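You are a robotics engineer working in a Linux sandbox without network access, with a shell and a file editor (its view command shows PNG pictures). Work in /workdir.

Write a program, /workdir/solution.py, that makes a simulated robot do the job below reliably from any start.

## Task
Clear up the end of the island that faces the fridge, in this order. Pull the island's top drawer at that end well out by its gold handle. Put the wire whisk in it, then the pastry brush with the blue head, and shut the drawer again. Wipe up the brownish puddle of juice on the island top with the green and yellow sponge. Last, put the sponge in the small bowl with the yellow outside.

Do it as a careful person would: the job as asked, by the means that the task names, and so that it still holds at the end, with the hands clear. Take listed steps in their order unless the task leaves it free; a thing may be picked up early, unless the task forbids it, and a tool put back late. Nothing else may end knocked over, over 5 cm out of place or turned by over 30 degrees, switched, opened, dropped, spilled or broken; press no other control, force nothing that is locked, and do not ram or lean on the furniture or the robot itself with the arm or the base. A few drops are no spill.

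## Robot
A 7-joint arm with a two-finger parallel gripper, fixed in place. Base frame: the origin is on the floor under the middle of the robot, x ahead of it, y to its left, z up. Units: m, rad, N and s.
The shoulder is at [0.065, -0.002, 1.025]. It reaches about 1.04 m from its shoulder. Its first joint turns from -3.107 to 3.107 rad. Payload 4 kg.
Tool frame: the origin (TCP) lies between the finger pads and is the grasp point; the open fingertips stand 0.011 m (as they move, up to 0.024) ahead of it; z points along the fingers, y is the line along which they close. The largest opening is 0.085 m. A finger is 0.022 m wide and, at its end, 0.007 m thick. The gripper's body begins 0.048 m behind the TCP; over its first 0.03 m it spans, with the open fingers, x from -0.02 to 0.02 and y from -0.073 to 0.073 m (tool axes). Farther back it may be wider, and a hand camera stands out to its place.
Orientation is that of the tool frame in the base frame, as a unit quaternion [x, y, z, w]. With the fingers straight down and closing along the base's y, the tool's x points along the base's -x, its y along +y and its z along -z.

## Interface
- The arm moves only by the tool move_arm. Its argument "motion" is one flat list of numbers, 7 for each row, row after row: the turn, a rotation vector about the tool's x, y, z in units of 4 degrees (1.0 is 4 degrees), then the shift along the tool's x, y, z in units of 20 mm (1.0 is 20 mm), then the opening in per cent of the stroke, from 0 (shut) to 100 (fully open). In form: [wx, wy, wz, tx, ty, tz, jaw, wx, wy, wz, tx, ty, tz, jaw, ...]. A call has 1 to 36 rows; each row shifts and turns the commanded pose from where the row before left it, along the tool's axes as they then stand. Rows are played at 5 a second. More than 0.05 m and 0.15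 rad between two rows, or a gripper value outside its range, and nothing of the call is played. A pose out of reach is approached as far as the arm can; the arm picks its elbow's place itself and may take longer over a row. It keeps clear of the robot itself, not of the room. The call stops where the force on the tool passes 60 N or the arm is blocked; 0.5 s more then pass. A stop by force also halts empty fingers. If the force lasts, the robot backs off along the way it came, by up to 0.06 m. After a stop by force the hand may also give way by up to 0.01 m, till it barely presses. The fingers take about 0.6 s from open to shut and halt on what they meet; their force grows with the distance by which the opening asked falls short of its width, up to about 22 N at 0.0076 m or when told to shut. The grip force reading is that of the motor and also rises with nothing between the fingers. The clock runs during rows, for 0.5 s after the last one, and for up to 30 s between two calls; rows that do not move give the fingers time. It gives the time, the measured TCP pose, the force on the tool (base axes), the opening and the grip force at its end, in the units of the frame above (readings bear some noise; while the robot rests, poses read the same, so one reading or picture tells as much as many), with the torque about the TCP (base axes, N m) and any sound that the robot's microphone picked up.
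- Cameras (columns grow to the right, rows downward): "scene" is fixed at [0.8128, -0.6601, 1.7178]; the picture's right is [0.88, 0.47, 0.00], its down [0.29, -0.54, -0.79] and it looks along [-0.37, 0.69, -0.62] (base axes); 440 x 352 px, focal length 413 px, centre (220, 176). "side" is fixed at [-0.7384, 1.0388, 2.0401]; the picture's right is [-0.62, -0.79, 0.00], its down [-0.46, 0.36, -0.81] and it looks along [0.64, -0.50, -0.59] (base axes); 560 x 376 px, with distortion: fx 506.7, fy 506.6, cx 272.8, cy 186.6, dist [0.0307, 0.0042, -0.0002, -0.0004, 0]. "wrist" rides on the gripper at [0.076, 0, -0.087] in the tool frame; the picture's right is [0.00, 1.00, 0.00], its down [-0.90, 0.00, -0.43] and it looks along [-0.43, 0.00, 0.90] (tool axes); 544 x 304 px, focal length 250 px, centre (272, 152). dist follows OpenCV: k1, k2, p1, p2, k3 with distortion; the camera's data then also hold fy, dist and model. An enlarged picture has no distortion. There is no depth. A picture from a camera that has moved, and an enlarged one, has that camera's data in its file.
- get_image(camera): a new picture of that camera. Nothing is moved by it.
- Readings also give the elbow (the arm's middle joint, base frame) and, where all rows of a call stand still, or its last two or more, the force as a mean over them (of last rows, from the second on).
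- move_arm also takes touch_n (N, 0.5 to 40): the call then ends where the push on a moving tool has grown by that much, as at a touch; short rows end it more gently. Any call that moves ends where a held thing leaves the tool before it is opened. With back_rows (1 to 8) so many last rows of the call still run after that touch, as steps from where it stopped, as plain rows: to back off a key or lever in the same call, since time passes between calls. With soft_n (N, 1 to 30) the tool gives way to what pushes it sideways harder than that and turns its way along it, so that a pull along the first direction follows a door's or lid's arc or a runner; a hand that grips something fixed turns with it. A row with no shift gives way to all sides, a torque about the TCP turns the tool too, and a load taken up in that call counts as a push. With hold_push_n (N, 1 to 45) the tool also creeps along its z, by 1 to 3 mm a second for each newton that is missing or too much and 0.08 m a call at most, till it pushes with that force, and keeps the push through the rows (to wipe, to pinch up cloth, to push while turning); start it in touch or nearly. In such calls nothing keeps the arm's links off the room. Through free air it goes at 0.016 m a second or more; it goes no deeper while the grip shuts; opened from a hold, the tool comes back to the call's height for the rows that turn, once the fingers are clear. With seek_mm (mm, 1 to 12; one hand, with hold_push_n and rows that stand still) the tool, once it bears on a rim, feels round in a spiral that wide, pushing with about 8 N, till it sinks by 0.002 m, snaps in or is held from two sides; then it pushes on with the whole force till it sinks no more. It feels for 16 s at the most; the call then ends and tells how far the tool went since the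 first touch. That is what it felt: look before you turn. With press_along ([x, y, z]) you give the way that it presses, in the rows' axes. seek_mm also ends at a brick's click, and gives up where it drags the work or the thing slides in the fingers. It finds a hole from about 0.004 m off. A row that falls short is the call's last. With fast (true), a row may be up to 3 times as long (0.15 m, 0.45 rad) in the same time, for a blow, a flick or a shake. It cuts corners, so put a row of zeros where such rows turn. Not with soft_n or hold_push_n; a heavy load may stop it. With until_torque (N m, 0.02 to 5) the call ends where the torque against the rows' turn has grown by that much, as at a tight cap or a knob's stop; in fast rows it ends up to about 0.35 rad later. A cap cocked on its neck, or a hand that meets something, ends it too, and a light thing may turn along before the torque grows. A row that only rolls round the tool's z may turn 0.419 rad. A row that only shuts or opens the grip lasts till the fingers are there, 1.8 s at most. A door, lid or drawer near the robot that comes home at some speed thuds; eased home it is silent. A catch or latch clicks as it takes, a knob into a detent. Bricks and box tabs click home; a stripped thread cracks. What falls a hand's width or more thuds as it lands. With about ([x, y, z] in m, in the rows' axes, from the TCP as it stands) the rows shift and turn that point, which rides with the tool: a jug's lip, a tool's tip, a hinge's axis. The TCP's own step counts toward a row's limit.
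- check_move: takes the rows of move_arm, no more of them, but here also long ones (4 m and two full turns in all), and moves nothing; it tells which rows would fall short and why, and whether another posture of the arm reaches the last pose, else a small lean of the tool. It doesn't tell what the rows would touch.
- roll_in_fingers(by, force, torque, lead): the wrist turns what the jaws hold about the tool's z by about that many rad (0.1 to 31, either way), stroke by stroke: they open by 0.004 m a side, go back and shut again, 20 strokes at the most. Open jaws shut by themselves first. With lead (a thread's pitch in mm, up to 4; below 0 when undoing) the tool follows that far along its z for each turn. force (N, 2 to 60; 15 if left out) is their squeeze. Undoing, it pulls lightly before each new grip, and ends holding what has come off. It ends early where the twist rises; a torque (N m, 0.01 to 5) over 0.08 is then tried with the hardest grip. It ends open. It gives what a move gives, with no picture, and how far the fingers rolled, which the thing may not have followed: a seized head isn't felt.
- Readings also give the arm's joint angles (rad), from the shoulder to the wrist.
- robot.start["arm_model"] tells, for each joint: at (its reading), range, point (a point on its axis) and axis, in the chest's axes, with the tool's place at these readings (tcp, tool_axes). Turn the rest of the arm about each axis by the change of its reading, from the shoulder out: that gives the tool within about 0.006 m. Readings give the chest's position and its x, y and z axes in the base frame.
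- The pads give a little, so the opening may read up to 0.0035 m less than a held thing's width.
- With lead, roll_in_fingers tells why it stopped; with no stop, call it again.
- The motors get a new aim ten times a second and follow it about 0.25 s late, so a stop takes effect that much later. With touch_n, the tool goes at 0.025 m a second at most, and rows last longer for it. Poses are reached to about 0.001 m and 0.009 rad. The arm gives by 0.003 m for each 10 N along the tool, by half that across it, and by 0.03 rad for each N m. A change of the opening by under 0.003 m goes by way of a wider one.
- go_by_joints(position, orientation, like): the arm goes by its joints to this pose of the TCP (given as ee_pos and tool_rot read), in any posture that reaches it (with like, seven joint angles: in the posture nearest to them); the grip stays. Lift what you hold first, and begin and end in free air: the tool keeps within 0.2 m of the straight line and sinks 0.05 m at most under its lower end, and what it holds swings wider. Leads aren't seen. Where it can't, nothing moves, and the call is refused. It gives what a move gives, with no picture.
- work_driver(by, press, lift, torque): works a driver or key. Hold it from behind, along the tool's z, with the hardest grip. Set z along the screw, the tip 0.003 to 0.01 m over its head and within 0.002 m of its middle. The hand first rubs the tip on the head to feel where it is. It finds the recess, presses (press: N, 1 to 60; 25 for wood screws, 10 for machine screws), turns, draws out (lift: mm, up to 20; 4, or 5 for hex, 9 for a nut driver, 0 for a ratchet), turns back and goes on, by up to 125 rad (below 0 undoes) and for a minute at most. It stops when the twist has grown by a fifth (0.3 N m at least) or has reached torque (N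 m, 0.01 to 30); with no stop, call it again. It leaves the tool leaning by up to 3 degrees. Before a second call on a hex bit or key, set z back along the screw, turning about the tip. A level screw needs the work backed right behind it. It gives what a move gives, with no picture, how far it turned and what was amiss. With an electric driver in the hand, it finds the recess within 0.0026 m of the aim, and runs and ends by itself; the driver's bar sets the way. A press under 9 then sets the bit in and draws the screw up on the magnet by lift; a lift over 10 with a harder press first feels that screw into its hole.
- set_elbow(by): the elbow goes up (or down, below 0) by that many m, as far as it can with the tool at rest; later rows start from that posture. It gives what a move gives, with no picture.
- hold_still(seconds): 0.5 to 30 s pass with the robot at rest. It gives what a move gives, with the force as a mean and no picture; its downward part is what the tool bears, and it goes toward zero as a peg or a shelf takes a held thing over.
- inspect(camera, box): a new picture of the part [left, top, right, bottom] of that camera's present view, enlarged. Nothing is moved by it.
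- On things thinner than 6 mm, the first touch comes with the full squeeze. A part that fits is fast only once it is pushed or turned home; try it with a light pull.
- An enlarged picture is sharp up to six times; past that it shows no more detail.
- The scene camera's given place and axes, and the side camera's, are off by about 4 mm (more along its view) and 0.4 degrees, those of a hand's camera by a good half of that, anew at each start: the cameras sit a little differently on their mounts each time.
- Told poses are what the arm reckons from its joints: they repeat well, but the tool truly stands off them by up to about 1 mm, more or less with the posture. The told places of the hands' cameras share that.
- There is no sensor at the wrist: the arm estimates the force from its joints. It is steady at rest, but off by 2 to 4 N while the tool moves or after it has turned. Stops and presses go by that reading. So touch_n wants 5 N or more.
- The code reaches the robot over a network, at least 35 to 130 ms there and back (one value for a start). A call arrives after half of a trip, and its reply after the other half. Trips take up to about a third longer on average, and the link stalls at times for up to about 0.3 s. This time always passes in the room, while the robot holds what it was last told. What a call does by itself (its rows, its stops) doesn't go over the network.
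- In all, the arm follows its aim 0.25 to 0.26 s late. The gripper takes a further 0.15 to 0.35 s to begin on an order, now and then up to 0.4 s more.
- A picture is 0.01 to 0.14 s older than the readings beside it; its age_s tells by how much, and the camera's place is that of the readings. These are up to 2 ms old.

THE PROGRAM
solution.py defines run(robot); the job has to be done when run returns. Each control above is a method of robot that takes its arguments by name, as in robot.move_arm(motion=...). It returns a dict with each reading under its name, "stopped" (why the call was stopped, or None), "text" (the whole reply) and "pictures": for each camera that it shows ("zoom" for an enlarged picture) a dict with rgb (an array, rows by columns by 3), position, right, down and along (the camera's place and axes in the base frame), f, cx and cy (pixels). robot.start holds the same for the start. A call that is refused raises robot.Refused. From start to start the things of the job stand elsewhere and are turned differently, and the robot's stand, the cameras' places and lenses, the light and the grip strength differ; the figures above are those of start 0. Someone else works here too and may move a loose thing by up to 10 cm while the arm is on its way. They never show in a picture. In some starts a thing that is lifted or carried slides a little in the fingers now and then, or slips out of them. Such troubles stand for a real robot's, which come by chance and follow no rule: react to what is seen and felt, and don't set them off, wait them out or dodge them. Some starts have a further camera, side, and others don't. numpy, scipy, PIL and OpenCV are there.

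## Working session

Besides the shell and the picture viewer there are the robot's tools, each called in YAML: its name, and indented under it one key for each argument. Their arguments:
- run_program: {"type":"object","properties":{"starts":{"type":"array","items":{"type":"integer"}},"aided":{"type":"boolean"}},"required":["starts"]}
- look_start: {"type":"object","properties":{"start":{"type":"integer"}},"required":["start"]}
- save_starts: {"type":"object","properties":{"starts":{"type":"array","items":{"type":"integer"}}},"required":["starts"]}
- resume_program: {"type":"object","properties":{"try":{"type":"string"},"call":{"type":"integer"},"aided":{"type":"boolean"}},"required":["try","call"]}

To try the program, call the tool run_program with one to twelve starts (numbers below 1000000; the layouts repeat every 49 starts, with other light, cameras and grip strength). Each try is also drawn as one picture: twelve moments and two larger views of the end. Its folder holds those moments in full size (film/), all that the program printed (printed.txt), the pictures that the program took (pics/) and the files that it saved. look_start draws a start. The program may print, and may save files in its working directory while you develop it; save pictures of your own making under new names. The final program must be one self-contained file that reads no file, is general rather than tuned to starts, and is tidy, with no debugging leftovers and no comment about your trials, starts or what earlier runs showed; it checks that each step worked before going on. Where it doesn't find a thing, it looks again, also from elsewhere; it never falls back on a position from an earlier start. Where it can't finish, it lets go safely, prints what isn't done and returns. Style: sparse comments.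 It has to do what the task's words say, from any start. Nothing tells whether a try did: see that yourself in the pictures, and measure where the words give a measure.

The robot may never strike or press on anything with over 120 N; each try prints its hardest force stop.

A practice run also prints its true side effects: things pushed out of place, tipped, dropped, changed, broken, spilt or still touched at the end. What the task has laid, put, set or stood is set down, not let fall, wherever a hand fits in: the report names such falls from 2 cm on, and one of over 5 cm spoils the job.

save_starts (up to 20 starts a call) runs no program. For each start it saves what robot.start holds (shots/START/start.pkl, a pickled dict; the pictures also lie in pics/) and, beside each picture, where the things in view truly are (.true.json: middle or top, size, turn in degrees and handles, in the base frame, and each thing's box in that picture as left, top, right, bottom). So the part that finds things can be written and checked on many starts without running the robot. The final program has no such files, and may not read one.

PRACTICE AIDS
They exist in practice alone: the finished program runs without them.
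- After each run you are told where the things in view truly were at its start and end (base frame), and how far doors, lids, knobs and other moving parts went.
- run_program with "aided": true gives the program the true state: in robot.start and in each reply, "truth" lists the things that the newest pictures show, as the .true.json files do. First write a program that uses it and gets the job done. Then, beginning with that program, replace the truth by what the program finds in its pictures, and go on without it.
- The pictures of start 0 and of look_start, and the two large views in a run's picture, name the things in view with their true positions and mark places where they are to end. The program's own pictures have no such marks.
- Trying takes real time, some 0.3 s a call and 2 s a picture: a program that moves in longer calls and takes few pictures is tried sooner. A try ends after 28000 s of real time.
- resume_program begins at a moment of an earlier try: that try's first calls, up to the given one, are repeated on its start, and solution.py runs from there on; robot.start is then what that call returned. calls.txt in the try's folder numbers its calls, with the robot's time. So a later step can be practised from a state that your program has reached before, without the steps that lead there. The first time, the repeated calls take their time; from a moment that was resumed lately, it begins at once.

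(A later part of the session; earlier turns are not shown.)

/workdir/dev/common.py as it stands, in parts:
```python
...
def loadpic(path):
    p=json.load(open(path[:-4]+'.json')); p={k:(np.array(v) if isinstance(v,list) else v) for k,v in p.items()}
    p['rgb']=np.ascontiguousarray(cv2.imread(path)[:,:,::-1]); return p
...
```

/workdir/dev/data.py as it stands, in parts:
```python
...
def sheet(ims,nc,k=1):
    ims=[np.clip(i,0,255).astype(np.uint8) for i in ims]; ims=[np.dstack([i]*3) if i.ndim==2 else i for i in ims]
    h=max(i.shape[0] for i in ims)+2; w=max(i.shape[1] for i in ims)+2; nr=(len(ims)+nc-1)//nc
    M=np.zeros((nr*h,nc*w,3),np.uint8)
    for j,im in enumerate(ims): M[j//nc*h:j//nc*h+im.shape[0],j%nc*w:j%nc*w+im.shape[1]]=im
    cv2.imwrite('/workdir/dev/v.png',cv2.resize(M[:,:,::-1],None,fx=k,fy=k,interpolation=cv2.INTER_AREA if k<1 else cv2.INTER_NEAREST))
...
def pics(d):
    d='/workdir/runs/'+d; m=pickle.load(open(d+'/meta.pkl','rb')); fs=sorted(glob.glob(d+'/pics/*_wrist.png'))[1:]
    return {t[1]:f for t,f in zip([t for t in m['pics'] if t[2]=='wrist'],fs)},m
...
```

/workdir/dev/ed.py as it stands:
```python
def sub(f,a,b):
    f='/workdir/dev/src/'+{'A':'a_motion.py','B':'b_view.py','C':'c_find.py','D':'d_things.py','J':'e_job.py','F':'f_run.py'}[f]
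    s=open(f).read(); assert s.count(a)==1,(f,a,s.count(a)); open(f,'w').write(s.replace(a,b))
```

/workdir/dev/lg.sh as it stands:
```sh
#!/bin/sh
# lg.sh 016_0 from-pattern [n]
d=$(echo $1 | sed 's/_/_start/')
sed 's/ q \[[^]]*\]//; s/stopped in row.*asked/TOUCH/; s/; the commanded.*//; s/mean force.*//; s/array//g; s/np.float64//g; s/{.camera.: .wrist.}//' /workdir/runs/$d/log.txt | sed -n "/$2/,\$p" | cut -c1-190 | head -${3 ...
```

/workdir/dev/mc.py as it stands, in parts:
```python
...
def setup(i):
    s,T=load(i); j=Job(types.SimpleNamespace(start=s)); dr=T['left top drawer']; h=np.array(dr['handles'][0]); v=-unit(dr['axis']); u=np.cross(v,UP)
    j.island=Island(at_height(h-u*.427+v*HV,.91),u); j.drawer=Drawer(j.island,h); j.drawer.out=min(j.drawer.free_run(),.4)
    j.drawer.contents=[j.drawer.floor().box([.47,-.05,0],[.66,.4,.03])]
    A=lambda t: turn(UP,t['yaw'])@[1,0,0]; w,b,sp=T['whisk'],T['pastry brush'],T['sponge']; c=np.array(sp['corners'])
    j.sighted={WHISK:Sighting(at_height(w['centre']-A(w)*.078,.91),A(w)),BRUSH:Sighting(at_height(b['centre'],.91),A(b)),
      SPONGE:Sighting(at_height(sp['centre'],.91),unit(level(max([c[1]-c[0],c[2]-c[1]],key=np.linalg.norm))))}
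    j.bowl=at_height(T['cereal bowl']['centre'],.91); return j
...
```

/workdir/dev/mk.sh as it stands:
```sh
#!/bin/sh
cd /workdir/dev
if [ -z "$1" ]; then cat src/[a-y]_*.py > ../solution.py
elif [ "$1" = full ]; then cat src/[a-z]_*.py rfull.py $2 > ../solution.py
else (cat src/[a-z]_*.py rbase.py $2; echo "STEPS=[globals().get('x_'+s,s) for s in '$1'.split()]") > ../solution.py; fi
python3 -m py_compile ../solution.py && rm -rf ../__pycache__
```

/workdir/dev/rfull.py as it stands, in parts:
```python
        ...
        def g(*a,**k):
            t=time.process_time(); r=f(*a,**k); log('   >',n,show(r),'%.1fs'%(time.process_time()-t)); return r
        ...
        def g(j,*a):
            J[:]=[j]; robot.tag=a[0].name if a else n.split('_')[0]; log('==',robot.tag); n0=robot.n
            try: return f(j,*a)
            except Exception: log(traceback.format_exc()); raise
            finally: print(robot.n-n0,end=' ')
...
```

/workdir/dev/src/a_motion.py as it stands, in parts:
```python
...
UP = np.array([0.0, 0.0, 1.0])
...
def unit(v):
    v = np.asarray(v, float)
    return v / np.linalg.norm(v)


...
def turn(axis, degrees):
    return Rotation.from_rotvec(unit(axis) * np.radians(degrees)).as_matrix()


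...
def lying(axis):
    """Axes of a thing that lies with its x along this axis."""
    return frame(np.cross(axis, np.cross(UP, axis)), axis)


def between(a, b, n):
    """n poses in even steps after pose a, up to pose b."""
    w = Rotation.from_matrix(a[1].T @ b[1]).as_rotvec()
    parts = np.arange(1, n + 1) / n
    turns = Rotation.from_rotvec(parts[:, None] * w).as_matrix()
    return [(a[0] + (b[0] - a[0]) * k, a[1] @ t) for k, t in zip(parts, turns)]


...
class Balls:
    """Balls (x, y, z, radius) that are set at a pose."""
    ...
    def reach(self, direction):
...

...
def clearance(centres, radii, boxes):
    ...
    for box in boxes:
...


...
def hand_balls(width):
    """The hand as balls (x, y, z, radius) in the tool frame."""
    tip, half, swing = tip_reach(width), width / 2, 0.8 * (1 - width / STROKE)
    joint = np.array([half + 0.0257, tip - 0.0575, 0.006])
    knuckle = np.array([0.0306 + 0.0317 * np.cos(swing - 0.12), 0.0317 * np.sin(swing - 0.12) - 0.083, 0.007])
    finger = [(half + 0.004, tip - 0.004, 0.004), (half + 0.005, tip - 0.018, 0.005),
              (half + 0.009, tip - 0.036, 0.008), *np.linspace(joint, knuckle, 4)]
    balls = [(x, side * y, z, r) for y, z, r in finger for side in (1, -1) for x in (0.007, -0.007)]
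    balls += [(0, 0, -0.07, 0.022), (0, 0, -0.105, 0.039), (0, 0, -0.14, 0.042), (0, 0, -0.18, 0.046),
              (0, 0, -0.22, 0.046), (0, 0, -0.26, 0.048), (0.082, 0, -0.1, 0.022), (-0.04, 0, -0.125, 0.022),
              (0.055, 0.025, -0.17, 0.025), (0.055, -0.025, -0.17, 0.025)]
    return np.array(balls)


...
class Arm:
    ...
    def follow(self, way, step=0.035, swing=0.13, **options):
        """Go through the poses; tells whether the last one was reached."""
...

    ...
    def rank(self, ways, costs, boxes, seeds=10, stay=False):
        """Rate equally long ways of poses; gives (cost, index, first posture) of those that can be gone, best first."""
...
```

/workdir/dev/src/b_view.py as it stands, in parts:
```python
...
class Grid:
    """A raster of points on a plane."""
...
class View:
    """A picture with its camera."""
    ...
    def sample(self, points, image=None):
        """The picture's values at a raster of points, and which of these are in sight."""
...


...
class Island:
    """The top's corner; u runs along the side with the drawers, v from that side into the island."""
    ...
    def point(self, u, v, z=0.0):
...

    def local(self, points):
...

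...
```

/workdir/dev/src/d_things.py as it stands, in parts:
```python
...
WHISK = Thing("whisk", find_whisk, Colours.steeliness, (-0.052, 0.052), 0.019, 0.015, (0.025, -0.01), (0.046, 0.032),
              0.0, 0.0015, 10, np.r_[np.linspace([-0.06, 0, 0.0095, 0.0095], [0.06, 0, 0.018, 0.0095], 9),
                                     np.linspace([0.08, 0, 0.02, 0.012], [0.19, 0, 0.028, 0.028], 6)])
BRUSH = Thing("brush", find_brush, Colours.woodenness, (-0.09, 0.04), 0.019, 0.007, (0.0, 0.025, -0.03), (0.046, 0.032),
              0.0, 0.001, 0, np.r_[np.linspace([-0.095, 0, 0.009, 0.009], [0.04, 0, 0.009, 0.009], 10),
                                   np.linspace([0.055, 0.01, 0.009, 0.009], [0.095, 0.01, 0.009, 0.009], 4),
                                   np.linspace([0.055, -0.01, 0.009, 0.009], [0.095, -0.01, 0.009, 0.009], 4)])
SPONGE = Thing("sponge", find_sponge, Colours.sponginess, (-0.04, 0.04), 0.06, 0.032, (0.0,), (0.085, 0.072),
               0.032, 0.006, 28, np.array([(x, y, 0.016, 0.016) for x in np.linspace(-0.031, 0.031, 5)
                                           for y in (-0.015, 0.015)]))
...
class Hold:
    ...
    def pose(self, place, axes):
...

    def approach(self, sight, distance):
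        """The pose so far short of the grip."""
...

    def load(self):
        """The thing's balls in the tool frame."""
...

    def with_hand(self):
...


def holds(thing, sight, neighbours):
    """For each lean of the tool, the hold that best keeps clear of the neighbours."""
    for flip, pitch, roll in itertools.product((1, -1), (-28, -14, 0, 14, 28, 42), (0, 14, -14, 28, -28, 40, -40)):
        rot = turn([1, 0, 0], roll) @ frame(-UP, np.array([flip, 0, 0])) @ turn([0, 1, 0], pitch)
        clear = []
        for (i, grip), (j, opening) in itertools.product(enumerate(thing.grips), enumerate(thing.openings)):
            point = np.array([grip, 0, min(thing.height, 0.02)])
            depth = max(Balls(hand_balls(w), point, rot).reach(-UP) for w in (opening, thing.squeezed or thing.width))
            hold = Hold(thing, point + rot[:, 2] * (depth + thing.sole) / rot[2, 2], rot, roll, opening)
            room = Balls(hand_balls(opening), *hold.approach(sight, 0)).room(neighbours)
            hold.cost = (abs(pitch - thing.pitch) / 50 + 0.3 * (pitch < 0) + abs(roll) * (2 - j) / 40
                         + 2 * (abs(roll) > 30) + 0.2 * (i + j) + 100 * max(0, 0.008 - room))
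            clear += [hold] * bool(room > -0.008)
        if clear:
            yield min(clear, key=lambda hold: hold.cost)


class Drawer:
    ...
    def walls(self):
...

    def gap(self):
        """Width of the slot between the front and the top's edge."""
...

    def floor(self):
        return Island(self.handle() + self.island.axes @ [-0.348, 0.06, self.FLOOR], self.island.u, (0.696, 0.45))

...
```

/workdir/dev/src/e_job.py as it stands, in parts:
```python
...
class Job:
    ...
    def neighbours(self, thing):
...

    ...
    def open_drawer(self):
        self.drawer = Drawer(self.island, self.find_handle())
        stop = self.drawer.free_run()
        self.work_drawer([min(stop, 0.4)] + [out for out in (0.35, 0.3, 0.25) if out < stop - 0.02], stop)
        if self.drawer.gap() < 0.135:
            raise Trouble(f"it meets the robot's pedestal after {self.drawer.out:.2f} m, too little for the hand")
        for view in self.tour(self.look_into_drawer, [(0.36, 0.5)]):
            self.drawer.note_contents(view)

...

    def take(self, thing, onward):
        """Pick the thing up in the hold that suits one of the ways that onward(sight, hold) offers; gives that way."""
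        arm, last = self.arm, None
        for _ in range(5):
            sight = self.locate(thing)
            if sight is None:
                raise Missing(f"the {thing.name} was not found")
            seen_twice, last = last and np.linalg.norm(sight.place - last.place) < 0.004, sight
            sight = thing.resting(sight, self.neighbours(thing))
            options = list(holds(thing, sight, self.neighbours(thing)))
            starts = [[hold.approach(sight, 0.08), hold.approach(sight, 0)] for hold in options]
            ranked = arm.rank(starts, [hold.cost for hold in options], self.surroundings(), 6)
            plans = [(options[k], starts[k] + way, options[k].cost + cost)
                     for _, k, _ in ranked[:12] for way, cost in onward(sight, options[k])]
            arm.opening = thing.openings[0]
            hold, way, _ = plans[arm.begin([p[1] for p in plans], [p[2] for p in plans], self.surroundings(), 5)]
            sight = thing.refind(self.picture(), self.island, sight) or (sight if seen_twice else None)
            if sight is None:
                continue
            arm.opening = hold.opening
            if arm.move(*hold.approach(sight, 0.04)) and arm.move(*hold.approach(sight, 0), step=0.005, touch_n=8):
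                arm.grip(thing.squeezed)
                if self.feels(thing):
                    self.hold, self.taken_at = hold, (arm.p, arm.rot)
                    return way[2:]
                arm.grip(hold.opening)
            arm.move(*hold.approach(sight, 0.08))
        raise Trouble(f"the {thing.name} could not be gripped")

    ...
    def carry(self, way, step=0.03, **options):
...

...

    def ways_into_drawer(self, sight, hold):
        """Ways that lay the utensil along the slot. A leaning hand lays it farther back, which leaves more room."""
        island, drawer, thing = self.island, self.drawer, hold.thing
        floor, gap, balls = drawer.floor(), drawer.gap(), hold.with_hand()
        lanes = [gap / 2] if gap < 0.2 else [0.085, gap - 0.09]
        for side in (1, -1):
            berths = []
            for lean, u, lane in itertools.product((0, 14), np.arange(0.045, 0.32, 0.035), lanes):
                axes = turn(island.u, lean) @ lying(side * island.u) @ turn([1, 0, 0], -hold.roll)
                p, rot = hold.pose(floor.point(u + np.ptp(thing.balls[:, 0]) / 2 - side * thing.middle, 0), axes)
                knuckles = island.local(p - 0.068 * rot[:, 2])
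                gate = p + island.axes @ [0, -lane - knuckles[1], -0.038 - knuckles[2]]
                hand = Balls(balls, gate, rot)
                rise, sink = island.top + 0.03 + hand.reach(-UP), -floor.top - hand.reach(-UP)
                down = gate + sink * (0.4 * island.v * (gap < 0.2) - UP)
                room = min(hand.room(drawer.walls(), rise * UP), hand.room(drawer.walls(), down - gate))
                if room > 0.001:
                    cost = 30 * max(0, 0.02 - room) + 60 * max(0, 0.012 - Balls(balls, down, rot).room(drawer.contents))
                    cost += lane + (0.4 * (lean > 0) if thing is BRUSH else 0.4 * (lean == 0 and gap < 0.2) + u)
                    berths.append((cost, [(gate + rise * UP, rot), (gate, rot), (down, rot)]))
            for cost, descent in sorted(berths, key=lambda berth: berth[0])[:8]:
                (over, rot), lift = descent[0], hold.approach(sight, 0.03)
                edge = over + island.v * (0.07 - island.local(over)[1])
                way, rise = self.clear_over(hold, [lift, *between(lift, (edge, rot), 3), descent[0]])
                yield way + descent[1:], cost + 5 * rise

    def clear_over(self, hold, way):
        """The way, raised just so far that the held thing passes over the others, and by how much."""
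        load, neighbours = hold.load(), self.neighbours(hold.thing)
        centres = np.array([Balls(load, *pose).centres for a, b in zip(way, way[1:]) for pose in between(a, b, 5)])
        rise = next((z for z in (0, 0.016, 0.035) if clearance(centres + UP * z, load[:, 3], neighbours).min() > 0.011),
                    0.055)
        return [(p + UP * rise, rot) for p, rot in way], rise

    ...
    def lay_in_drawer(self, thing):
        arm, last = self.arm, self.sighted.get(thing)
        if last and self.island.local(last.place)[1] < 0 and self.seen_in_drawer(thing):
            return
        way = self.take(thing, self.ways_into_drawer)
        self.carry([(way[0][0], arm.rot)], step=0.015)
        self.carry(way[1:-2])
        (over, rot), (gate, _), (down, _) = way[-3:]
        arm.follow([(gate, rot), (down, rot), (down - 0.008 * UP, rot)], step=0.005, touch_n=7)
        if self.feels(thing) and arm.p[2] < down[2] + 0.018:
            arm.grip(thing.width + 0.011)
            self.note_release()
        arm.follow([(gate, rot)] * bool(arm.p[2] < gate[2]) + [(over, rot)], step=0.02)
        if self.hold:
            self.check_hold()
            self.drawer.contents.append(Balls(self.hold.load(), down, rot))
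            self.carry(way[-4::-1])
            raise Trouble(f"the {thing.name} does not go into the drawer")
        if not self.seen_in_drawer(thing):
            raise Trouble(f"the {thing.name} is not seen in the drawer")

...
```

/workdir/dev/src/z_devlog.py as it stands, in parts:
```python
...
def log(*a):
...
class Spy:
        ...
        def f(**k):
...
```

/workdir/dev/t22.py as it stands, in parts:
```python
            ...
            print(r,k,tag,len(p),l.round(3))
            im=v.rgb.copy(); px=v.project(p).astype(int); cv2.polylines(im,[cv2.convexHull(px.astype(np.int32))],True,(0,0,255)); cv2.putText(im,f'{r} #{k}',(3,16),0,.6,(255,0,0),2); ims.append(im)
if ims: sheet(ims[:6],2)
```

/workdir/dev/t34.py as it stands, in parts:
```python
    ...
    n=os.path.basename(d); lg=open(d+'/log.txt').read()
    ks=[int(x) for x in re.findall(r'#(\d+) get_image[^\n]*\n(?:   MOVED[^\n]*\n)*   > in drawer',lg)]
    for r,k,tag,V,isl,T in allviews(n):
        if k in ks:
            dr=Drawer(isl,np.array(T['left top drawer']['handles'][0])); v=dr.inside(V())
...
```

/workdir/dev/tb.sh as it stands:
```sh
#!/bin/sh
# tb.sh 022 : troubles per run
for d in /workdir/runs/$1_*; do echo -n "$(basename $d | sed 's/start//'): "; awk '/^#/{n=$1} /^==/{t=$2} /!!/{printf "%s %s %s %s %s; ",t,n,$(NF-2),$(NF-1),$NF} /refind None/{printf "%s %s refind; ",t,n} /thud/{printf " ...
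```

```bash
cd /workdir/dev; ./tb.sh 030; cp -r src src_v1; cat > t40.py <<'E'
from mc import *
import mc
mc.HV=0.0089
for i in (0,3,1,6,18,20,39,45,13,17,25,27,32,37,2,10,19):
    try: j=setup(i)
    except KeyError: print(i,'?'); continue
    print(i,round(j.drawer.out,3),round(j.drawer.gap(),3),j.island.local(j.arm.chain.shoulder), j.drawer.floor().local(j.arm.chain.shoulder)[0].round(2))
E
python3 t40.py; grep -h "left top drawer slides" ../runs/*/*.txt 2>/dev/null | head -3; ls ../runs/030_start198; python3 - <<'E'
from data import *
for d in sorted(glob.glob('../runs/0[23][089]_*')):
    m=pickle.load(open(d+'/meta.pkl','rb')); T=m['truth']; g=[n for n in T if 'glove' in n]
    if g and m['extra'] and m['extra']['island']:
        I=Island(*m['extra']['island']); print(I.local(np.array(T[g[0]]['centre'])),T[g[0]]['size'],I.local(np.array(T['left top drawer']['handles'][0])),end=' | ')
E
```

```text
030_182: 
030_183: whisk #41 refind; 
030_185: 
030_187: 
030_188: 
030_189: 
030_190: brush #68 brush slipped out; 
030_191: whisk #63 THUD; whisk #64 whisk slipped out; 
030_193: 
030_194: whisk #50 THUD; whisk #51 whisk slipped out; 
030_196: open #33 for the hand; 
030_198: open #33 for the hand; 
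0 0.03 -0.009 [ 0.152 -0.236  0.115] 0.07
3 0.03 -0.009 [ 0.152 -0.236  0.115] 0.07
1 0.084 0.045 [ 0.069 -0.279  0.115] -0.01
6 0.084 0.045 [ 0.069 -0.279  0.115] -0.01
18 0.084 0.045 [ 0.069 -0.279  0.115] -0.01
20 0.084 0.045 [-0.031 -0.279  0.115] -0.11
39 0.084 0.045 [ 0.069 -0.279  0.115] -0.01
45 0.084 0.045 [ 0.169 -0.279  0.115] 0.09
13 0.09 0.051 [ 0.102 -0.286  0.115] 0.02
17 0.09 0.051 [ 0.102 -0.286  0.115] 0.02
25 0.09 0.051 [ 0.102 -0.286  0.115] 0.02
27 0.09 0.051 [ 0.102 -0.286  0.115] 0.02
32 0.09 0.051 [ 0.102 -0.286  0.115] 0.02
37 0.09 0.051 [ 0.102 -0.286  0.115] 0.02
2 0.134 0.095 [ 0.019 -0.329  0.115] -0.06
10 0.134 0.095 [ 0.119 -0.329  0.115] 0.04
19 0.134 0.095 [ 0.019 -0.329  0.115] -0.06
calls.txt
film
film.png
log.txt
meta.pkl
pics
printed.txt
solution.py
[ 0.599  0.237 -0.154] [0.292, 0.18, 0.028] [ 0.428 -0.012 -0.115] | [ 0.598  0.238 -0.153] [0.292, 0.18, 0.028] [ 0.428 -0.012 -0.114] | [ 0.598  0.236 -0.154] [0.292, 0.18, 0.028] [ 0.427 -0.013 -0.115] | [ 0.599  0.236 -0.154] [0.292, 0.18, 0.028] [ 0.428 -0.013 -0.115] | [ 0.6    0.236 -0.154] [0.292, 0.18, 0.028] [ 0.428 -0.013 -0.115] | [ 0.598  0.235 -0.154] [0.292, 0.18, 0.028] [ 0.427 -0.013 -0.115] | [ 0.6    0.234 -0.154] [0.292, 0.18, 0.028] [ 0.428 -0.014 -0.115] | [ 0.6    0.236 -0.154] [0.292, 0.18, 0.028] [ 0.428 -0.012 -0.115] | [ 0.599  0.237 -0.154] [0.292, 0.18, 0.028] [ 0.429 -0.012 -0.115] | [ 0.598  0.239 -0.153] [0.292, 0.18, 0.028] [ 0.428 -0.01  -0.114] | [ 0.601  0.236 -0.154] [0.292, 0.18, 0.028] [ 0.431 -0.012 -0.115] | [ 0.598  0.235 -0.154] [0.292, 0.18, 0.028] [ 0.428 -0.013 -0.115] | [ 0.597  0.238 -0.154] [0.292, 0.18, 0.028] [ 0.426 -0.011 -0.115] | [ 0.598  0.238 -0.155] [0.292, 0.18, 0.028] [ 0.428 -0.011 -0.116] | [ 0.6    0.235 -0.154] [0.292, 0.18, 0.028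] [ 0.429 -0.014 -0.115] | [ 0.598  0.237 -0.154] [0.292, 0.18, 0.028] [ 0.428 -0.012 -0.115] | [ 0.599  0.236 -0.153] [0.292, 0.18, 0.028] [ 0.428 -0.012 -0.114] | [ 0.599  0.238 -0.153] [0.292, 0.18, 0.028] [ 0.428 -0.011 -0.114] | [ 0.597  0.236 -0.154] [0.292, 0.18, 0.028] [ 0.427 -0.012 -0.115] | [ 0.597  0.237 -0.155] [0.292, 0.18, 0.028] [ 0.426 -0.013 -0.116] | [ 0.598  0.237 -0.154] [0.292, 0.18, 0.028] [ 0.428 -0.013 -0.115] | [ 0.597  0.237 -0.154] [0.292, 0.18, 0.028] [ 0.427 -0.012 -0.115] | [ 0.597  0.236 -0.154] [0.292, 0.18, 0.028] [ 0.426 -0.013 -0.115] | [ 0.598  0.239 -0.154] [0.292, 0.18, 0.028] [ 0.428 -0.011 -0.115] | [ 0.599  0.235 -0.154] [0.292, 0.18, 0.028] [ 0.427 -0.014 -0.115] | [ 0.598  0.237 -0.154] [0.292, 0.18, 0.028] [ 0.428 -0.012 -0.115] | [ 0.597  0.237 -0.154] [0.292, 0.18, 0.028] [ 0.426 -0.011 -0.115] | [ 0.598  0.237 -0.154] [0.292, 0.18, 0.028] [ 0.427 -0.013 -0.115] | [ 0.599  0.236 -0.155] [0.292, 0.18, 0.028] [ 0.427 -0.012 -0.116] | [ 0.6    0.236 -0.154] [0.292, 0.18, 0.028] [ 0.429 -0.012 -0.115] | [ 0.6    0.237 -0.154] [0.292, 0.18, 0.028] [ 0.43  -0.013 -0.115] | [ 0.598  0.236 -0.154] [0.292, 0.18, 0.028] [ 0.426 -0.012 -0.115] | [ 0.597  0.237 -0.154] [0.292, 0.18, 0.028] [ 0.427 -0.012 -0.115] | [ 0.598  0.239 -0.154] [0.292, 0.18, 0.028] [ 0.427 -0.011 -0.115] | [ 0.597  0.237 -0.153] [0.292, 0.18, 0.028] [ 0.426 -0.011 -0.114] | [ 0.598  0.238 -0.154] [0.292, 0.18, 0.028] [ 0.427 -0.011 -0.115] | [ 0.599  0.237 -0.154] [0.292, 0.18, 0.028] [ 0.428 -0.012 -0.115] | [ 0.6    0.239 -0.153] [0.292, 0.18, 0.028] [ 0.429 -0.01  -0.114] | [ 0.596  0.239 -0.154] [0.292, 0.18, 0.028] [ 0.427 -0.01  -0.115] | [ 0.6    0.237 -0.153] [0.292, 0.18, 0.028] [ 0.429 -0.012 -0.114] | [ 0.598  0.238 -0.154] [0.292, 0.18, 0.028] [ 0.429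 -0.011 -0.115] | [ 0.598  0.238 -0.153] [0.292, 0.18, 0.028] [ 0.429 -0.011 -0.114] | [ 0.599  0.236 -0.155] [0.292, 0.18, 0.028] [ 0.428 -0.013 -0.116] | 
```

```bash
cd /workdir/dev; python3 - <<'E'
from ed import sub
s=open('src/e_job.py').read()
a=s.index('    def ways_into_drawer'); b=s.index('    def clear_over')
s=s[:a]+'''    def ways_into_drawer(self, sight, hold):
        island, drawer, lift = self.island, self.drawer, hold.approach(sight, 0.03)
        for side in (1, -1):
            descents = (drawer.swing_in if drawer.narrow() else drawer.sink_in)(hold, side)
            for cost, descent in sorted(descents, key=lambda option: option[0])[:8]:
                over, rot = descent[0]
                edge = over + island.v * (0.07 - island.local(over)[1])
                way, rise = self.clear_over(hold, [lift, *between(lift, (edge, rot), 3), descent[0]])
                yield way + descent[1:], cost + 5 * rise

'''+s[b:]
open('src/e_job.py','w').write(s)
sub('J','''        way = self.take(thing, self.ways_into_drawer)
        self.carry([(way[0][0], arm.rot)], step=0.015)
        self.carry(way[1:-2])
        (over, rot), (gate, _), (down, _) = way[-3:]
        arm.follow([(gate, rot), (down, rot), (down - 0.008 * UP, rot)], step=0.005, touch_n=7)
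''','''        way = self.take(thing, self.ways_into_drawer, by_end=self.drawer.narrow())
        across, descent, (down, rot) = way[:5], way[5:], way[-1]
        self.carry([(way[0][0], arm.rot)], step=0.015)
        self.carry(across[1:])
        arm.follow(descent + [(down - 0.008 * UP, rot)], step=0.005, swing=0.06, touch_n=7)
''')
sub('J','''        arm.follow([(gate, rot)] * bool(arm.p[2] < gate[2]) + [(over, rot)], step=0.02)
''','''        arm.follow([pose for pose in descent[-2::-1] if pose[0][2] > arm.p[2]] + across[-1:], step=0.02)
''')
sub('J','self.carry(way[-4::-1])','self.carry(across[-2::-1])')
sub('J','def take(self, thing, onward):','def take(self, thing, onward, by_end=False):')
sub('J','list(holds(thing, sight, self.neighbours(thing)))','list(holds(thing, sight, self.neighbours(thing), by_end))')
sub('J','self.drawer.gap() < 0.135','self.drawer.gap() < 0.085')
sub('D','''def holds(thing, sight, neighbours):
    """For each lean of the tool, the hold that best keeps clear of the neighbours."""
''','''def holds(thing, sight, neighbours, by_end):
    """For each lean of the tool, the hold that best keeps clear of the neighbours."""
    grips, best_pitch = ([thing.balls[0, 0] + 0.03], -20) if by_end else (thing.grips, thing.pitch)
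''')
sub('D','enumerate(thing.grips)','enumerate(grips)')
sub('D','abs(pitch - thing.pitch)','abs(pitch - best_pitch)')
sub('D','''    def floor(self):
''','''    def narrow(self):
        """Tells whether the hand fits the slot only edgewise."""
        return self.gap() < 0.135

    def floor(self):
''')
open('src/d_things.py','a').write('''
    def sink_in(self, hold, side):
        """Descents, with costs, that lay the utensil along the slot. A leaning hand lays it farther back."""
        island, thing, floor, gap, balls = self.island, hold.thing, self.floor(), self.gap(), hold.with_hand()
        lanes = [gap / 2] if gap < 0.2 else [0.085, gap - 0.09]
        for lean, u, lane in itertools.product((0, 14), np.arange(0.045, 0.32, 0.035), lanes):
            axes = turn(island.u, lean) @ lying(side * island.u) @ turn([1, 0, 0], -hold.roll)
            p, rot = hold.pose(floor.point(u + np.ptp(thing.balls[:, 0]) / 2 - side * thing.middle, 0), axes)
            knuckles = island.local(p - 0.068 * rot[:, 2])
            gate = p + island.axes @ [0, -lane - knuckles[1], -0.038 - knuckles[2]]
            hand = Balls(balls, gate, rot)
            rise, sink = island.top + 0.03 + hand.reach(-UP), -floor.top - hand.reach(-UP)
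            down = gate + sink * (0.4 * island.v * (gap < 0.2) - UP)
            room = min(hand.room(self.walls(), rise * UP), hand.room(self.walls(), down - gate))
            if room > 0.001:
                cost = 30 * max(0, 0.02 - room) + 60 * max(0, 0.012 - Balls(balls, down, rot).room(self.contents))
                cost += lane + (0.4 * (lean > 0) if thing is BRUSH else 0.4 * (lean == 0 and gap < 0.2) + u)
                yield cost, [(gate + rise * UP, rot), (gate, rot), (down, rot)]

    def swing_in(self, hold, side):
        """Descents, with costs, in which the head dips into the slot and swings under the top."""
        floor, balls, middle = self.floor(), hold.with_hand(), self.gap() / 2 - 0.012

        def tool(swing, dip):
            heading = turn(UP, side * swing) @ floor.u * side
            return lying(heading) @ turn([0, 1, 0], dip) @ turn([1, 0, 0], -hold.roll) @ hold.rot

        def room(way, shapes):
            poses = [pose for a, b in zip(way, way[1:]) for pose in between(a, b, 6)]
            return clearance(np.array([Balls(balls, *pose).centres for pose in poses]), balls[:, 3], shapes).min()

        def descent(u, swing, back, dip):
            rest = Balls(balls, np.zeros(3), tool(swing, dip)).reach(-UP)
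            return [(floor.point(u, middle, 0.225), tool(0, 0)), (floor.point(u, middle - 0.005, 0.15), tool(5, 20)),
                    (floor.point(u, middle, 0.128), tool(swing, 20)), (floor.point(u, back, rest), tool(swing, dip))]

        fit = max(itertools.product((75, 90), middle + np.array([0, 0.008, 0.016]), range(6, 21, 2)),
                  key=lambda fit: min(room(descent(0.35, *fit)[2:], self.walls()), 0.008) - fit[2] / 2000)
        for u in np.arange(0.1, 0.38, 0.045):
            way = descent(u, *fit)
            least = room(way, self.walls())
            if least > 0.001:
                yield 100 * max(0, 0.008 - least) + 60 * max(0, 0.012 - room(way, self.contents)) + fit[2] / 20, way
''')
E
cat > t41.py <<'E'
from mc import *
import mc
mc.HV=0.012
for i in (2,10,19):
  for th in (WHISK,BRUSH):
    j=setup(i); j.drawer.out=.131; s=j.sighted[th]; t0=time.time()
    if th is BRUSH: del j.sighted[WHISK]
    j.locate=lambda t:s
    def begin(ways,costs,boxes,seeds=10,on_the_way=None):
        r=j.arm.rank(ways,costs,boxes,seeds); print(i,th.name,round(j.drawer.gap(),3),len(ways),len(r),end=' ')
        for t,k,q in r[:1]:
            p,R=ways[k][-1]; f=j.drawer.floor(); print(round(t,2),round(costs[k],2),f.local(p),'z',R[:,2]@f.axes,'x',R[:,0]@f.axes,'room',Balls(hand_balls(.03),p,R).room(j.drawer.walls()).round(4),round(time.time()-t0,1),end='')
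        print(); raise Done
    j.arm.begin=begin
    try: j.take(th,j.ways_into_drawer,True)
    except Done: pass
E
python3 t41.py
```

```text
2 whisk 0.095 70 32 2.54 1.5 [0.19  0.051 0.074] z [ 0.071  0.266 -0.961] x [-0.249 -0.929 -0.276] room 0.0084 4.1
2 brush 0.095 24 11 2.36 1.25 [0.28  0.043 0.061] z [-0.071  0.266 -0.961] x [ 0.249 -0.929 -0.276] room 0.0068 2.6
10 whisk 0.095 33 2 5.01 2.33 [0.235 0.051 0.062] z [ 0.027  0.101 -0.995] x [-0.257 -0.961 -0.105] room 0.0015 2.8
10 brush 0.095 24 12 1.7 1.25 [0.325 0.043 0.061] z [-0.071  0.266 -0.961] x [ 0.249 -0.929 -0.276] room 0.0068 2.7
19 whisk 0.095 107 65 2.35 2.15 [0.28  0.043 0.103] z [ 0.027 -0.101 -0.995] x [-0.257  0.961 -0.105] room 0.0041 3.3
19 brush 0.095 0 0 
```

```bash
cd /workdir/dev; python3 - <<'E'
from ed import sub
sub('D','middle + np.array([0, 0.008, 0.016]), range(6, 21, 2))','middle + np.arange(0, 0.041, 0.008), range(6, 17, 2))')
sub('D','''    grips, best_pitch = ([thing.balls[0, 0] + 0.03], -20) if by_end else (thing.grips, thing.pitch)
''','')
sub('D','''        clear = []
''','''        grips, best_pitch = ([thing.balls[0, 0] + 0.03], 10 + 30 * flip) if by_end else (thing.grips, thing.pitch)
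        clear = []
''')
E
python3 t41.py; python3 - <<'E'
from mc import *
for i in (2,10,19):
    j=setup(i)
    for th in (WHISK,BRUSH):
        s=j.sighted[th]; print(i,th.name,j.island.local(s.place),s.axis@j.island.axes,(s.place-j.arm.chain.shoulder)@j.island.axes)
ims=[]
for i in (0,2,5,7,9,14,5001,5002):
    s,T=load(i)
    for n in ('scene','side'):
        if n not in s['pictures']: continue
        v=View(s['pictures'][n]); R=Rotation.from_quat(s['tool_rot']).as_matrix(); p=np.array(s['ee_pos'])
        if abs(unit(p-v.position)@R[:,1])>.7:
            g=Grid(p+R@[.02,0,-.1],(.11,.14),.001,R[:,0],R[:,2]); im=v.sample(g.points)[0].copy()
            for x,y,z,r in hand_balls(.03)[-10:]: cv2.circle(im,(int(90+x*1e3),int(240+z*1e3)),int(r*1e3),(255,0,0),1)
            ims.append(im)
sheet(ims[:5],5,1.4)
E
```

```text
2 whisk 0.095 70 21 2.14 1.21 [0.19  0.059 0.081] z [ 0.063  0.234 -0.97 ] x [0.251 0.937 0.242] room 0.0083 3.9
2 brush 0.095 72 40 2.08 1.84 [0.235 0.051 0.082] z [-0.063  0.234 -0.97 ] x [-0.251  0.937  0.242] room 0.0091 3.8
10 whisk 0.095 63 11 3.23 1.89 [0.28  0.059 0.077] z [-0.08   0.298 -0.951] x [-0.246  0.919  0.309] room 0.0072 3.8
10 brush 0.095 72 37 1.59 0.84 [0.28  0.051 0.073] z [-0.113  0.423 -0.899] x [-0.233  0.868  0.438] room 0.0086 3.8
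19 whisk 0.095 87 41 2.2 1.7 [0.325 0.059 0.081] z [ 0.063  0.234 -0.97 ] x [0.251 0.937 0.242] room 0.0083 4.5
19 brush 0.095 0 0 
2 whisk [0.07  0.367 0.   ] [0.326 0.946 0.   ] [ 0.051  0.667 -0.115]
2 brush [0.25  0.114 0.   ] [-0.035  0.999  0.   ] [ 0.231  0.414 -0.115]
10 whisk [0.041 0.321 0.   ] [0.276 0.961 0.   ] [-0.078  0.621 -0.115]
10 brush [0.208 0.157 0.   ] [-0.999 -0.035  0.   ] [ 0.089  0.457 -0.115]
19 whisk [0.079 0.392 0.   ] [0. 1. 0.] [ 0.06   0.692 -0.115]
19 brush [0.091 0.102 0.   ] [0.669 0.743 0.   ] [ 0.072  0.402 -0.115]
```

View /workdir/dev/v.png

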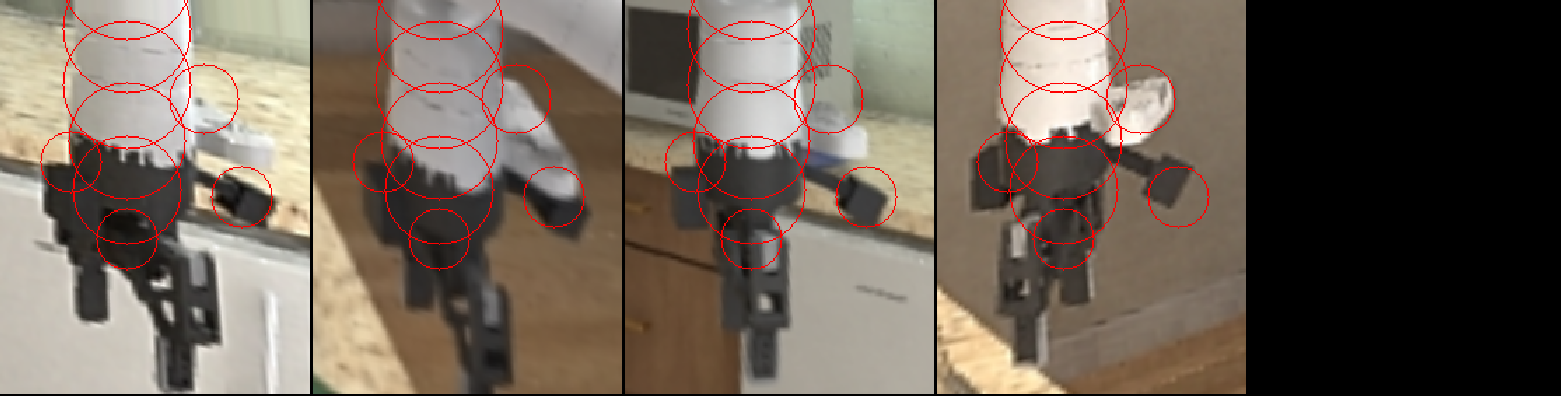

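```bash
cd /workdir/dev; python3 - <<'E'
from ed import sub
sub('A','''              (0.055, 0.025, -0.17, 0.025),''','''              (-0.047, 0, -0.101, 0.014), (0.055, 0.025, -0.17, 0.025),''')
from mc import *
import mc
mc.HV=.012
j=setup(19); del j.sighted[WHISK]; s=j.sighted[BRUSH]; j.drawer.out=.131
print(j.island.local(j.sighted[SPONGE].place),j.sighted[SPONGE].axis@j.island.axes, j.island.local(j.bowl))
for h in holds(BRUSH,s,j.neighbours(BRUSH),True):
    if h.cost<1.5: print(round(h.cost,2),h.roll,h.rot[:,2],len(list(j.drawer.swing_in(h,1))),end=' | ')
E
```

```text
[0.129 0.228 0.   ] [-1.  0.  0.] [0.306 0.46  0.   ]
1.38 0 [-0.242  0.    -0.97 ] 0 | 0.8 0 [ 0.  0. -1.] 0 | 1.35 14 [ 0.     0.242 -0.97 ] 0 | 1.35 -14 [ 0.    -0.242 -0.97 ] 0 | 0.52 0 [ 0.242  0.    -0.97 ] 0 | 1.07 14 [ 0.242  0.235 -0.941] 0 | 1.07 -14 [ 0.242 -0.235 -0.941] 0 | 1.42 28 [ 0.242  0.456 -0.857] 0 | 1.42 -28 [ 0.242 -0.456 -0.857] 0 | 0.24 0 [ 0.469  0.    -0.883] 0 | 0.79 14 [ 0.469  0.214 -0.857] 7 | 0.79 -14 [ 0.469 -0.214 -0.857] 7 | 1.14 28 [ 0.469  0.415 -0.78 ] 7 | 1.14 -28 [ 0.469 -0.415 -0.78 ] 7 | 0.04 0 [ 0.669  0.    -0.743] 7 | 0.59 14 [ 0.669  0.18  -0.721] 7 | 0.59 -14 [ 0.669 -0.18  -0.721] 7 | 0.94 28 [ 0.669  0.349 -0.656] 7 | 0.94 -28 [ 0.669 -0.349 -0.656] 7 | 0.46 0 [ 0.469  0.    -0.883] 7 | 1.01 14 [ 0.469  0.214 -0.857] 7 | 1.01 -14 [ 0.469 -0.214 -0.857] 7 | 1.36 28 [ 0.469  0.415 -0.78 ] 7 | 1.36 -28 [ 0.469 -0.415 -0.78 ] 7 | 0.42 0 [ 0.242  0.    -0.97 ] 0 | 0.97 14 [ 0.242  0.235 -0.941] 0 | 0.97 -14 [ 0.242 -0.235 -0.941] 0 | 1.32 28 [ 0.242  0.456 -0.857] 0 | 1.32 -28 [ 0.242 -0.456 -0.857] 0 | 0.4 0 [ 0.  0. -1.] 0 | 0.95 14 [ 0.     0.242 -0.97 ] 0 | 0.95 -14 [ 0.    -0.242 -0.97 ] 0 | 1.3 28 [ 0.     0.469 -0.883] 0 | 1.3 -28 [ 0.    -0.469 -0.883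] 0 | 0.68 0 [-0.242  0.    -0.97 ] 0 | 1.23 14 [-0.242  0.235 -0.941] 0 | 1.23 -14 [-0.242 -0.235 -0.941] 0 | 0.96 0 [-0.469  0.    -0.883] 0 | 1.24 0 [-0.669  0.    -0.743] 0 | 
```

```bash
cd /workdir/dev; python3 - <<'E'
from ed import sub
sub('D','range(6, 17, 2))','range(6, 21, 2))')
E
python3 t41.py; ./mk.sh full
```

```text
2 whisk 0.095 100 32 2.04 1.21 [0.19  0.059 0.081] z [ 0.063  0.234 -0.97 ] x [0.251 0.937 0.242] room 0.0083 5.2
2 brush 0.095 84 51 2.0 1.8 [0.19  0.051 0.085] z [-0.045  0.168 -0.985] x [-0.255  0.951  0.174] room 0.0077 4.8
10 whisk 0.095 70 14 3.23 1.89 [0.28  0.059 0.077] z [-0.08   0.298 -0.951] x [-0.246  0.919  0.309] room 0.0072 4.9
10 brush 0.095 84 42 1.6 0.94 [0.28  0.051 0.078] z [-0.105  0.393 -0.914] x [-0.236  0.882  0.407] room 0.0131 5.0
19 whisk 0.095 120 61 2.18 1.99 [0.28  0.043 0.103] z [ 0.027 -0.101 -0.995] x [-0.257  0.961 -0.105] room 0.0041 5.3
19 brush 0.095 0 0 
```

run_program:
  starts: [2,10,19]
  aided: true

```text
start 2: the program ran to its end; ended at 469 s after 238 calls; force stops 0; side effects: none; picture: runs/031_start2/film.png
truly, at the start (base frame, m): left top drawer middle [0.468, 0.554, 0.766], slid to 0.0 (shut 0.0, open 0.46); whisk middle [0.136, 0.741, 0.937], turned 71.0 degrees; pastry brush middle [0.291, 0.414, 0.916], turned 92.0 degrees; sponge middle [0.154, 0.508, 0.926]; cereal bowl middle [0.392, 0.76, 0.944], turned -173.0 degrees
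truly, at the end (base frame, m): left top drawer middle [0.468, 0.554, 0.766], slid to 0.0 (shut 0.0, open 0.46); whisk middle [0.375, 0.525, 0.769], turned 106.0 degrees; pastry brush middle [0.337, 0.489, 0.748], turned 105.0 degrees; sponge middle [0.394, 0.763, 0.951]; cereal bowl middle [0.392, 0.76, 0.944], turned -173.0 degrees; lemon middle [0.55, 0.92, 0.938], turned 0.0 degrees; kitchen scale middle [0.67, 0.77, 0.919], turned 0.0 degrees; water jug middle [0.47, 1.05, 1.015], turned -60.0 degrees; kitchen scale tare button middle [0.725, 0.684, 0.929], slid to -0.0 (shut 0.0, open 0.002); serving bowl middle [0.22, 1.05, 0.96], turned 0.0 degrees; apple middle [0.187, 1.041, 0.955], turned 0.0 degrees
truly, parts that move: left top drawer slides from 0 (shut) to 460 (open) mm: 0 at the start, 0 to 132.5 on the way, 0 at the end; kitchen scale tare button slides from 0 (shut) to 2 (open) mm: -0 at the start, -0 to -0 on the way, -0 at the end; right pantry door turns from 0 (shut) to 105 (open) degrees: 0 at the start, 0 to 0 on the way, 0 at the end; left pantry door turns from 0 (shut) to 95 (open) degrees: 0 at the start, 0 to 0 on the way, 0 at the end; dial turns from 0 (shut) to 355 (open) degrees: 0 at the start, 0 to 0 on the way, 0 at the end
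20 20 83 75 9 22 9 Not done: putting the whisk in the drawer (the whisk was not found); putting the brush in the drawer (the brush was not found)

start 10: the program ran to its end; ended at 530 s after 269 calls; force stops 0; side effects: none; picture: runs/031_start10/film.png
truly, at the start (base frame, m): left top drawer middle [0.368, 0.554, 0.766], slid to 0.0 (shut 0.0, open 0.46); whisk middle [0.003, 0.696, 0.937], turned 74.0 degrees; pastry brush middle [0.149, 0.457, 0.916], turned -178.0 degrees; sponge middle [0.025, 0.386, 0.926]; cereal bowl middle [0.18, 0.785, 0.944], turned -107.0 degrees
truly, at the end (base frame, m): left top drawer middle [0.368, 0.554, 0.766], slid to 0.0 (shut 0.0, open 0.46); whisk middle [0.341, 0.534, 0.767], turned 90.0 degrees; pastry brush middle [0.315, 0.488, 0.748], turned 98.0 degrees; sponge middle [0.18, 0.785, 0.95]; cereal bowl middle [0.18, 0.785, 0.944], turned -107.0 degrees; apple middle [0.087, 1.041, 0.955], turned 0.0 degrees; serving bowl middle [0.12, 1.05, 0.96], turned 0.0 degrees; lemon middle [0.45, 0.92, 0.938], turned 0.0 degrees; orange middle [0.153, 1.071, 0.956], turned 39.0 degrees; water jug middle [0.37, 1.05, 1.015], turned -60.0 degrees
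truly, parts that move: left top drawer slides from 0 (shut) to 460 (open) mm: 0 at the start, 0 to 132.5 on the way, 0 at the end; kitchen scale tare button slides from 0 (shut) to 2 (open) mm: -0 at the start, -0 to -0 on the way, -0 at the end; right pantry door turns from 0 (shut) to 105 (open) degrees: 0 at the start, 0 to 0 on the way, 0 at the end; left pantry door turns from 0 (shut) to 95 (open) degrees: 0 at the start, 0 to 0 on the way, 0 at the end
40 22 91 74 10 22 10 Not done: putting the whisk in the drawer (the whisk was not found); putting the brush in the drawer (the brush was not found)

start 19: the program ran to its end; ended at 493 s after 243 calls; force stops 0; side effects: whisk was let fall 2 cm into its place; picture: runs/031_start19/film.png
truly, at the start (base frame, m): left top drawer middle [0.468, 0.554, 0.766], slid to 0.0 (shut 0.0, open 0.46); whisk middle [0.12, 0.77, 0.937], turned 90.0 degrees; pastry brush middle [0.132, 0.402, 0.916], turned 48.0 degrees; sponge middle [0.17, 0.56, 0.926]; cereal bowl middle [0.347, 0.792, 0.944], turned -116.0 degrees
truly, at the end (base frame, m): left top drawer middle [0.468, 0.554, 0.766], slid to 0.0 (shut 0.0, open 0.46); whisk middle [0.334, 0.525, 0.769], turned 74.0 degrees; pastry brush middle [0.133, 0.401, 0.916], turned 50.0 degrees; sponge middle [0.349, 0.795, 0.951]; cereal bowl middle [0.347, 0.792, 0.944], turned -116.0 degrees; lemon middle [0.55, 0.92, 0.938], turned 0.0 degrees; serving bowl middle [0.22, 1.05, 0.96], turned 0.0 degrees; apple middle [0.187, 1.041, 0.955], turned 0.0 degrees; water jug middle [0.47, 1.05, 1.015], turned -60.0 degrees; orange middle [0.253, 1.071, 0.956], turned 39.0 degrees; kitchen scale middle [0.67, 0.77, 0.919], turned 0.0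 degrees
truly, parts that move: left top drawer slides from 0 (shut) to 460 (open) mm: 0 at the start, 0 to 132.5 on the way, 0 at the end; kitchen scale tare button slides from 0 (shut) to 2 (open) mm: -0 at the start, -0 to -0 on the way, -0 at the end; left pantry door turns from 0 (shut) to 95 (open) degrees: 0 at the start, 0 to 0 on the way, 0 at the end; right pantry door turns from 0 (shut) to 105 (open) degrees: 0 at the start, 0 to 0 on the way, 0 at the end
22 20 88 70 17 17 9 Not done: putting the whisk in the drawer (the whisk was not found); putting the brush in the drawer (the arm finds no way there)
```

```bash
cd /workdir/dev; ./tb.sh 031; for r in 2 10 19; do ./lg.sh 031_$r '== whisk' 900 | grep -A1 "touch_n': 7" | grep -v '^--' | head -8 | cut -c1-120; done; python3 - <<'E'
from data import *
import re
ims=[]
for r in (2,10,19):
    P,m=pics(f'031_start{r}'); L=open(f'../runs/031_start{r}/log.txt').read()
    for th in ('whisk','brush'):
        ks=[int(k) for k in re.findall(r'#(\d+) get_image[^\n]*\n   > in drawer '+th,L)][:2]
        for k in ks[:2 if r==2 else 1]:
            im=loadpic(P[k])['rgb'].copy(); cv2.putText(im,f'{r} #{k}',(3,16),0,.6,(255,0,0),2); ims.append(im)
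sheet(ims[:6],3,1)
E
```

```text
031_10: whisk #94 in the drawer; whisk #143 was not found; brush #181 in the drawer; brush #217 was not found; 
031_19: whisk #73 in the drawer; whisk #120 was not found; brush #171 no way there; brush #173 no way there; brush #175 no way there; brush #177 no way there; brush #179 no way there; brush #181 no way there; brush #186 refind; brush #195 no way there; brush #200 no way there; 
031_2: whisk #72 in the drawer; whisk #113 was not found; brush #151 in the drawer; brush #187 was not found; 
#55 124.9 move 36 {'touch_n': 7} [0.4009, 0.2817, 0.8735] F [3.2, 0.5, 0.0] w 0.0204 44.8  
   MOVED 56 whisk [0.374 0.387 0.801] by [ 21.  18. -35.] in tool [102.  -2.  26.] 104.0
#56 127.9 move 12 {'touch_n': 7} [0.4005, 0.2914, 0.8372] F [-0.6, 2.0, 1.0] w 0.0204 44.7  
   MOVED 57 whisk [0.375 0.392 0.769] by [  1.   5. -32.] in tool [111.   1.  56.] 106.0
#135 286.6 move 36 {'touch_n': 7} [0.3554, 0.2824, 0.8736] F [-0.7, 0.6, -0.5] w 0.0175 44.8  
   MOVED 136 pastry brush [0.337 0.358 0.763] by [ 11.  21. -62.] in tool [-58.  -0.  50.] 105.0
#136 291.2 move 20 {'touch_n': 7} [0.3546, 0.2907, 0.7948] F [0.0, -0.6, 3.0] w 0.0175 44.8  
   MOVED 137 pastry brush [0.337 0.356 0.748] by [  0.  -2. -15.] in tool [-53.  -0.  63.] 105.0
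#75 165.3 move 36 {'touch_n': 7} [0.3451, 0.2822, 0.8707] F [1.5, 1.3, -1.8] w 0.0205 43.6  
   MOVED 76 whisk [0.318 0.388 0.801] by [  6.  10. -31.] in tool [105.  -1.  26.] 104.0
#76 167.7 move 9 {'touch_n': 7} [0.3452, 0.2902, 0.8373] F [-0.1, 1.7, 1.2] w 0.0205 43.5  
   MOVED 77 whisk [0.319 0.39  0.769] by [  1.   2. -32.] in tool [110.   1.  56.] 106.0
#166 346.4 move 36 {'touch_n': 7} [0.3452, 0.2833, 0.8699] F [-0.5, -2.2, 4.2] w 0.0175 43.7  
   MOVED 167 whisk [0.341 0.402 0.767] by [ 8.  7. -2.] in tool [-97. -24.  58.] 90.0
#167 350.2 move 16 {'touch_n': 7} [0.3458, 0.2915, 0.7997] F [-0.6, -1.4, -1.7] w 0.0175 43.9  
   MOVED 168 pastry brush [0.315 0.355 0.748] by [-12.  -6. -17.] in tool [-55.  13.  66.] 98.0
#56 124.2 move 36 {'touch_n': 7} [0.3083, 0.2796, 0.8823] F [0.3, -0.6, -0.8] w 0.0204 35.0  
   MOVED 57 whisk [0.336 0.4   0.789] by [-53.  57. -56.] in tool [97. -1. 51.] 74.0
#57 129.4 move 23 {'touch_n': 7} [0.3086, 0.2975, 0.8158] F [-0.2, 0.3, 0.3] w 0.0204 34.6  
   MOVED 58 whisk [0.334 0.392 0.769] by [ -2.  -8. -20.] in tool [84. -1. 69.] 74.0
#215 441.3 move 17 {'touch_n': 7} [0.4672, 0.3122, 0.7985] F [-0.1, 1.0, -0.7] w 0.0137 35.2  heard: click | TOUCH
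#216 442.6 move 2  [0.4672, 0.3122, 0.7985] F [-0.3, 0.7, -0.4] w 0.034 0.1  
```

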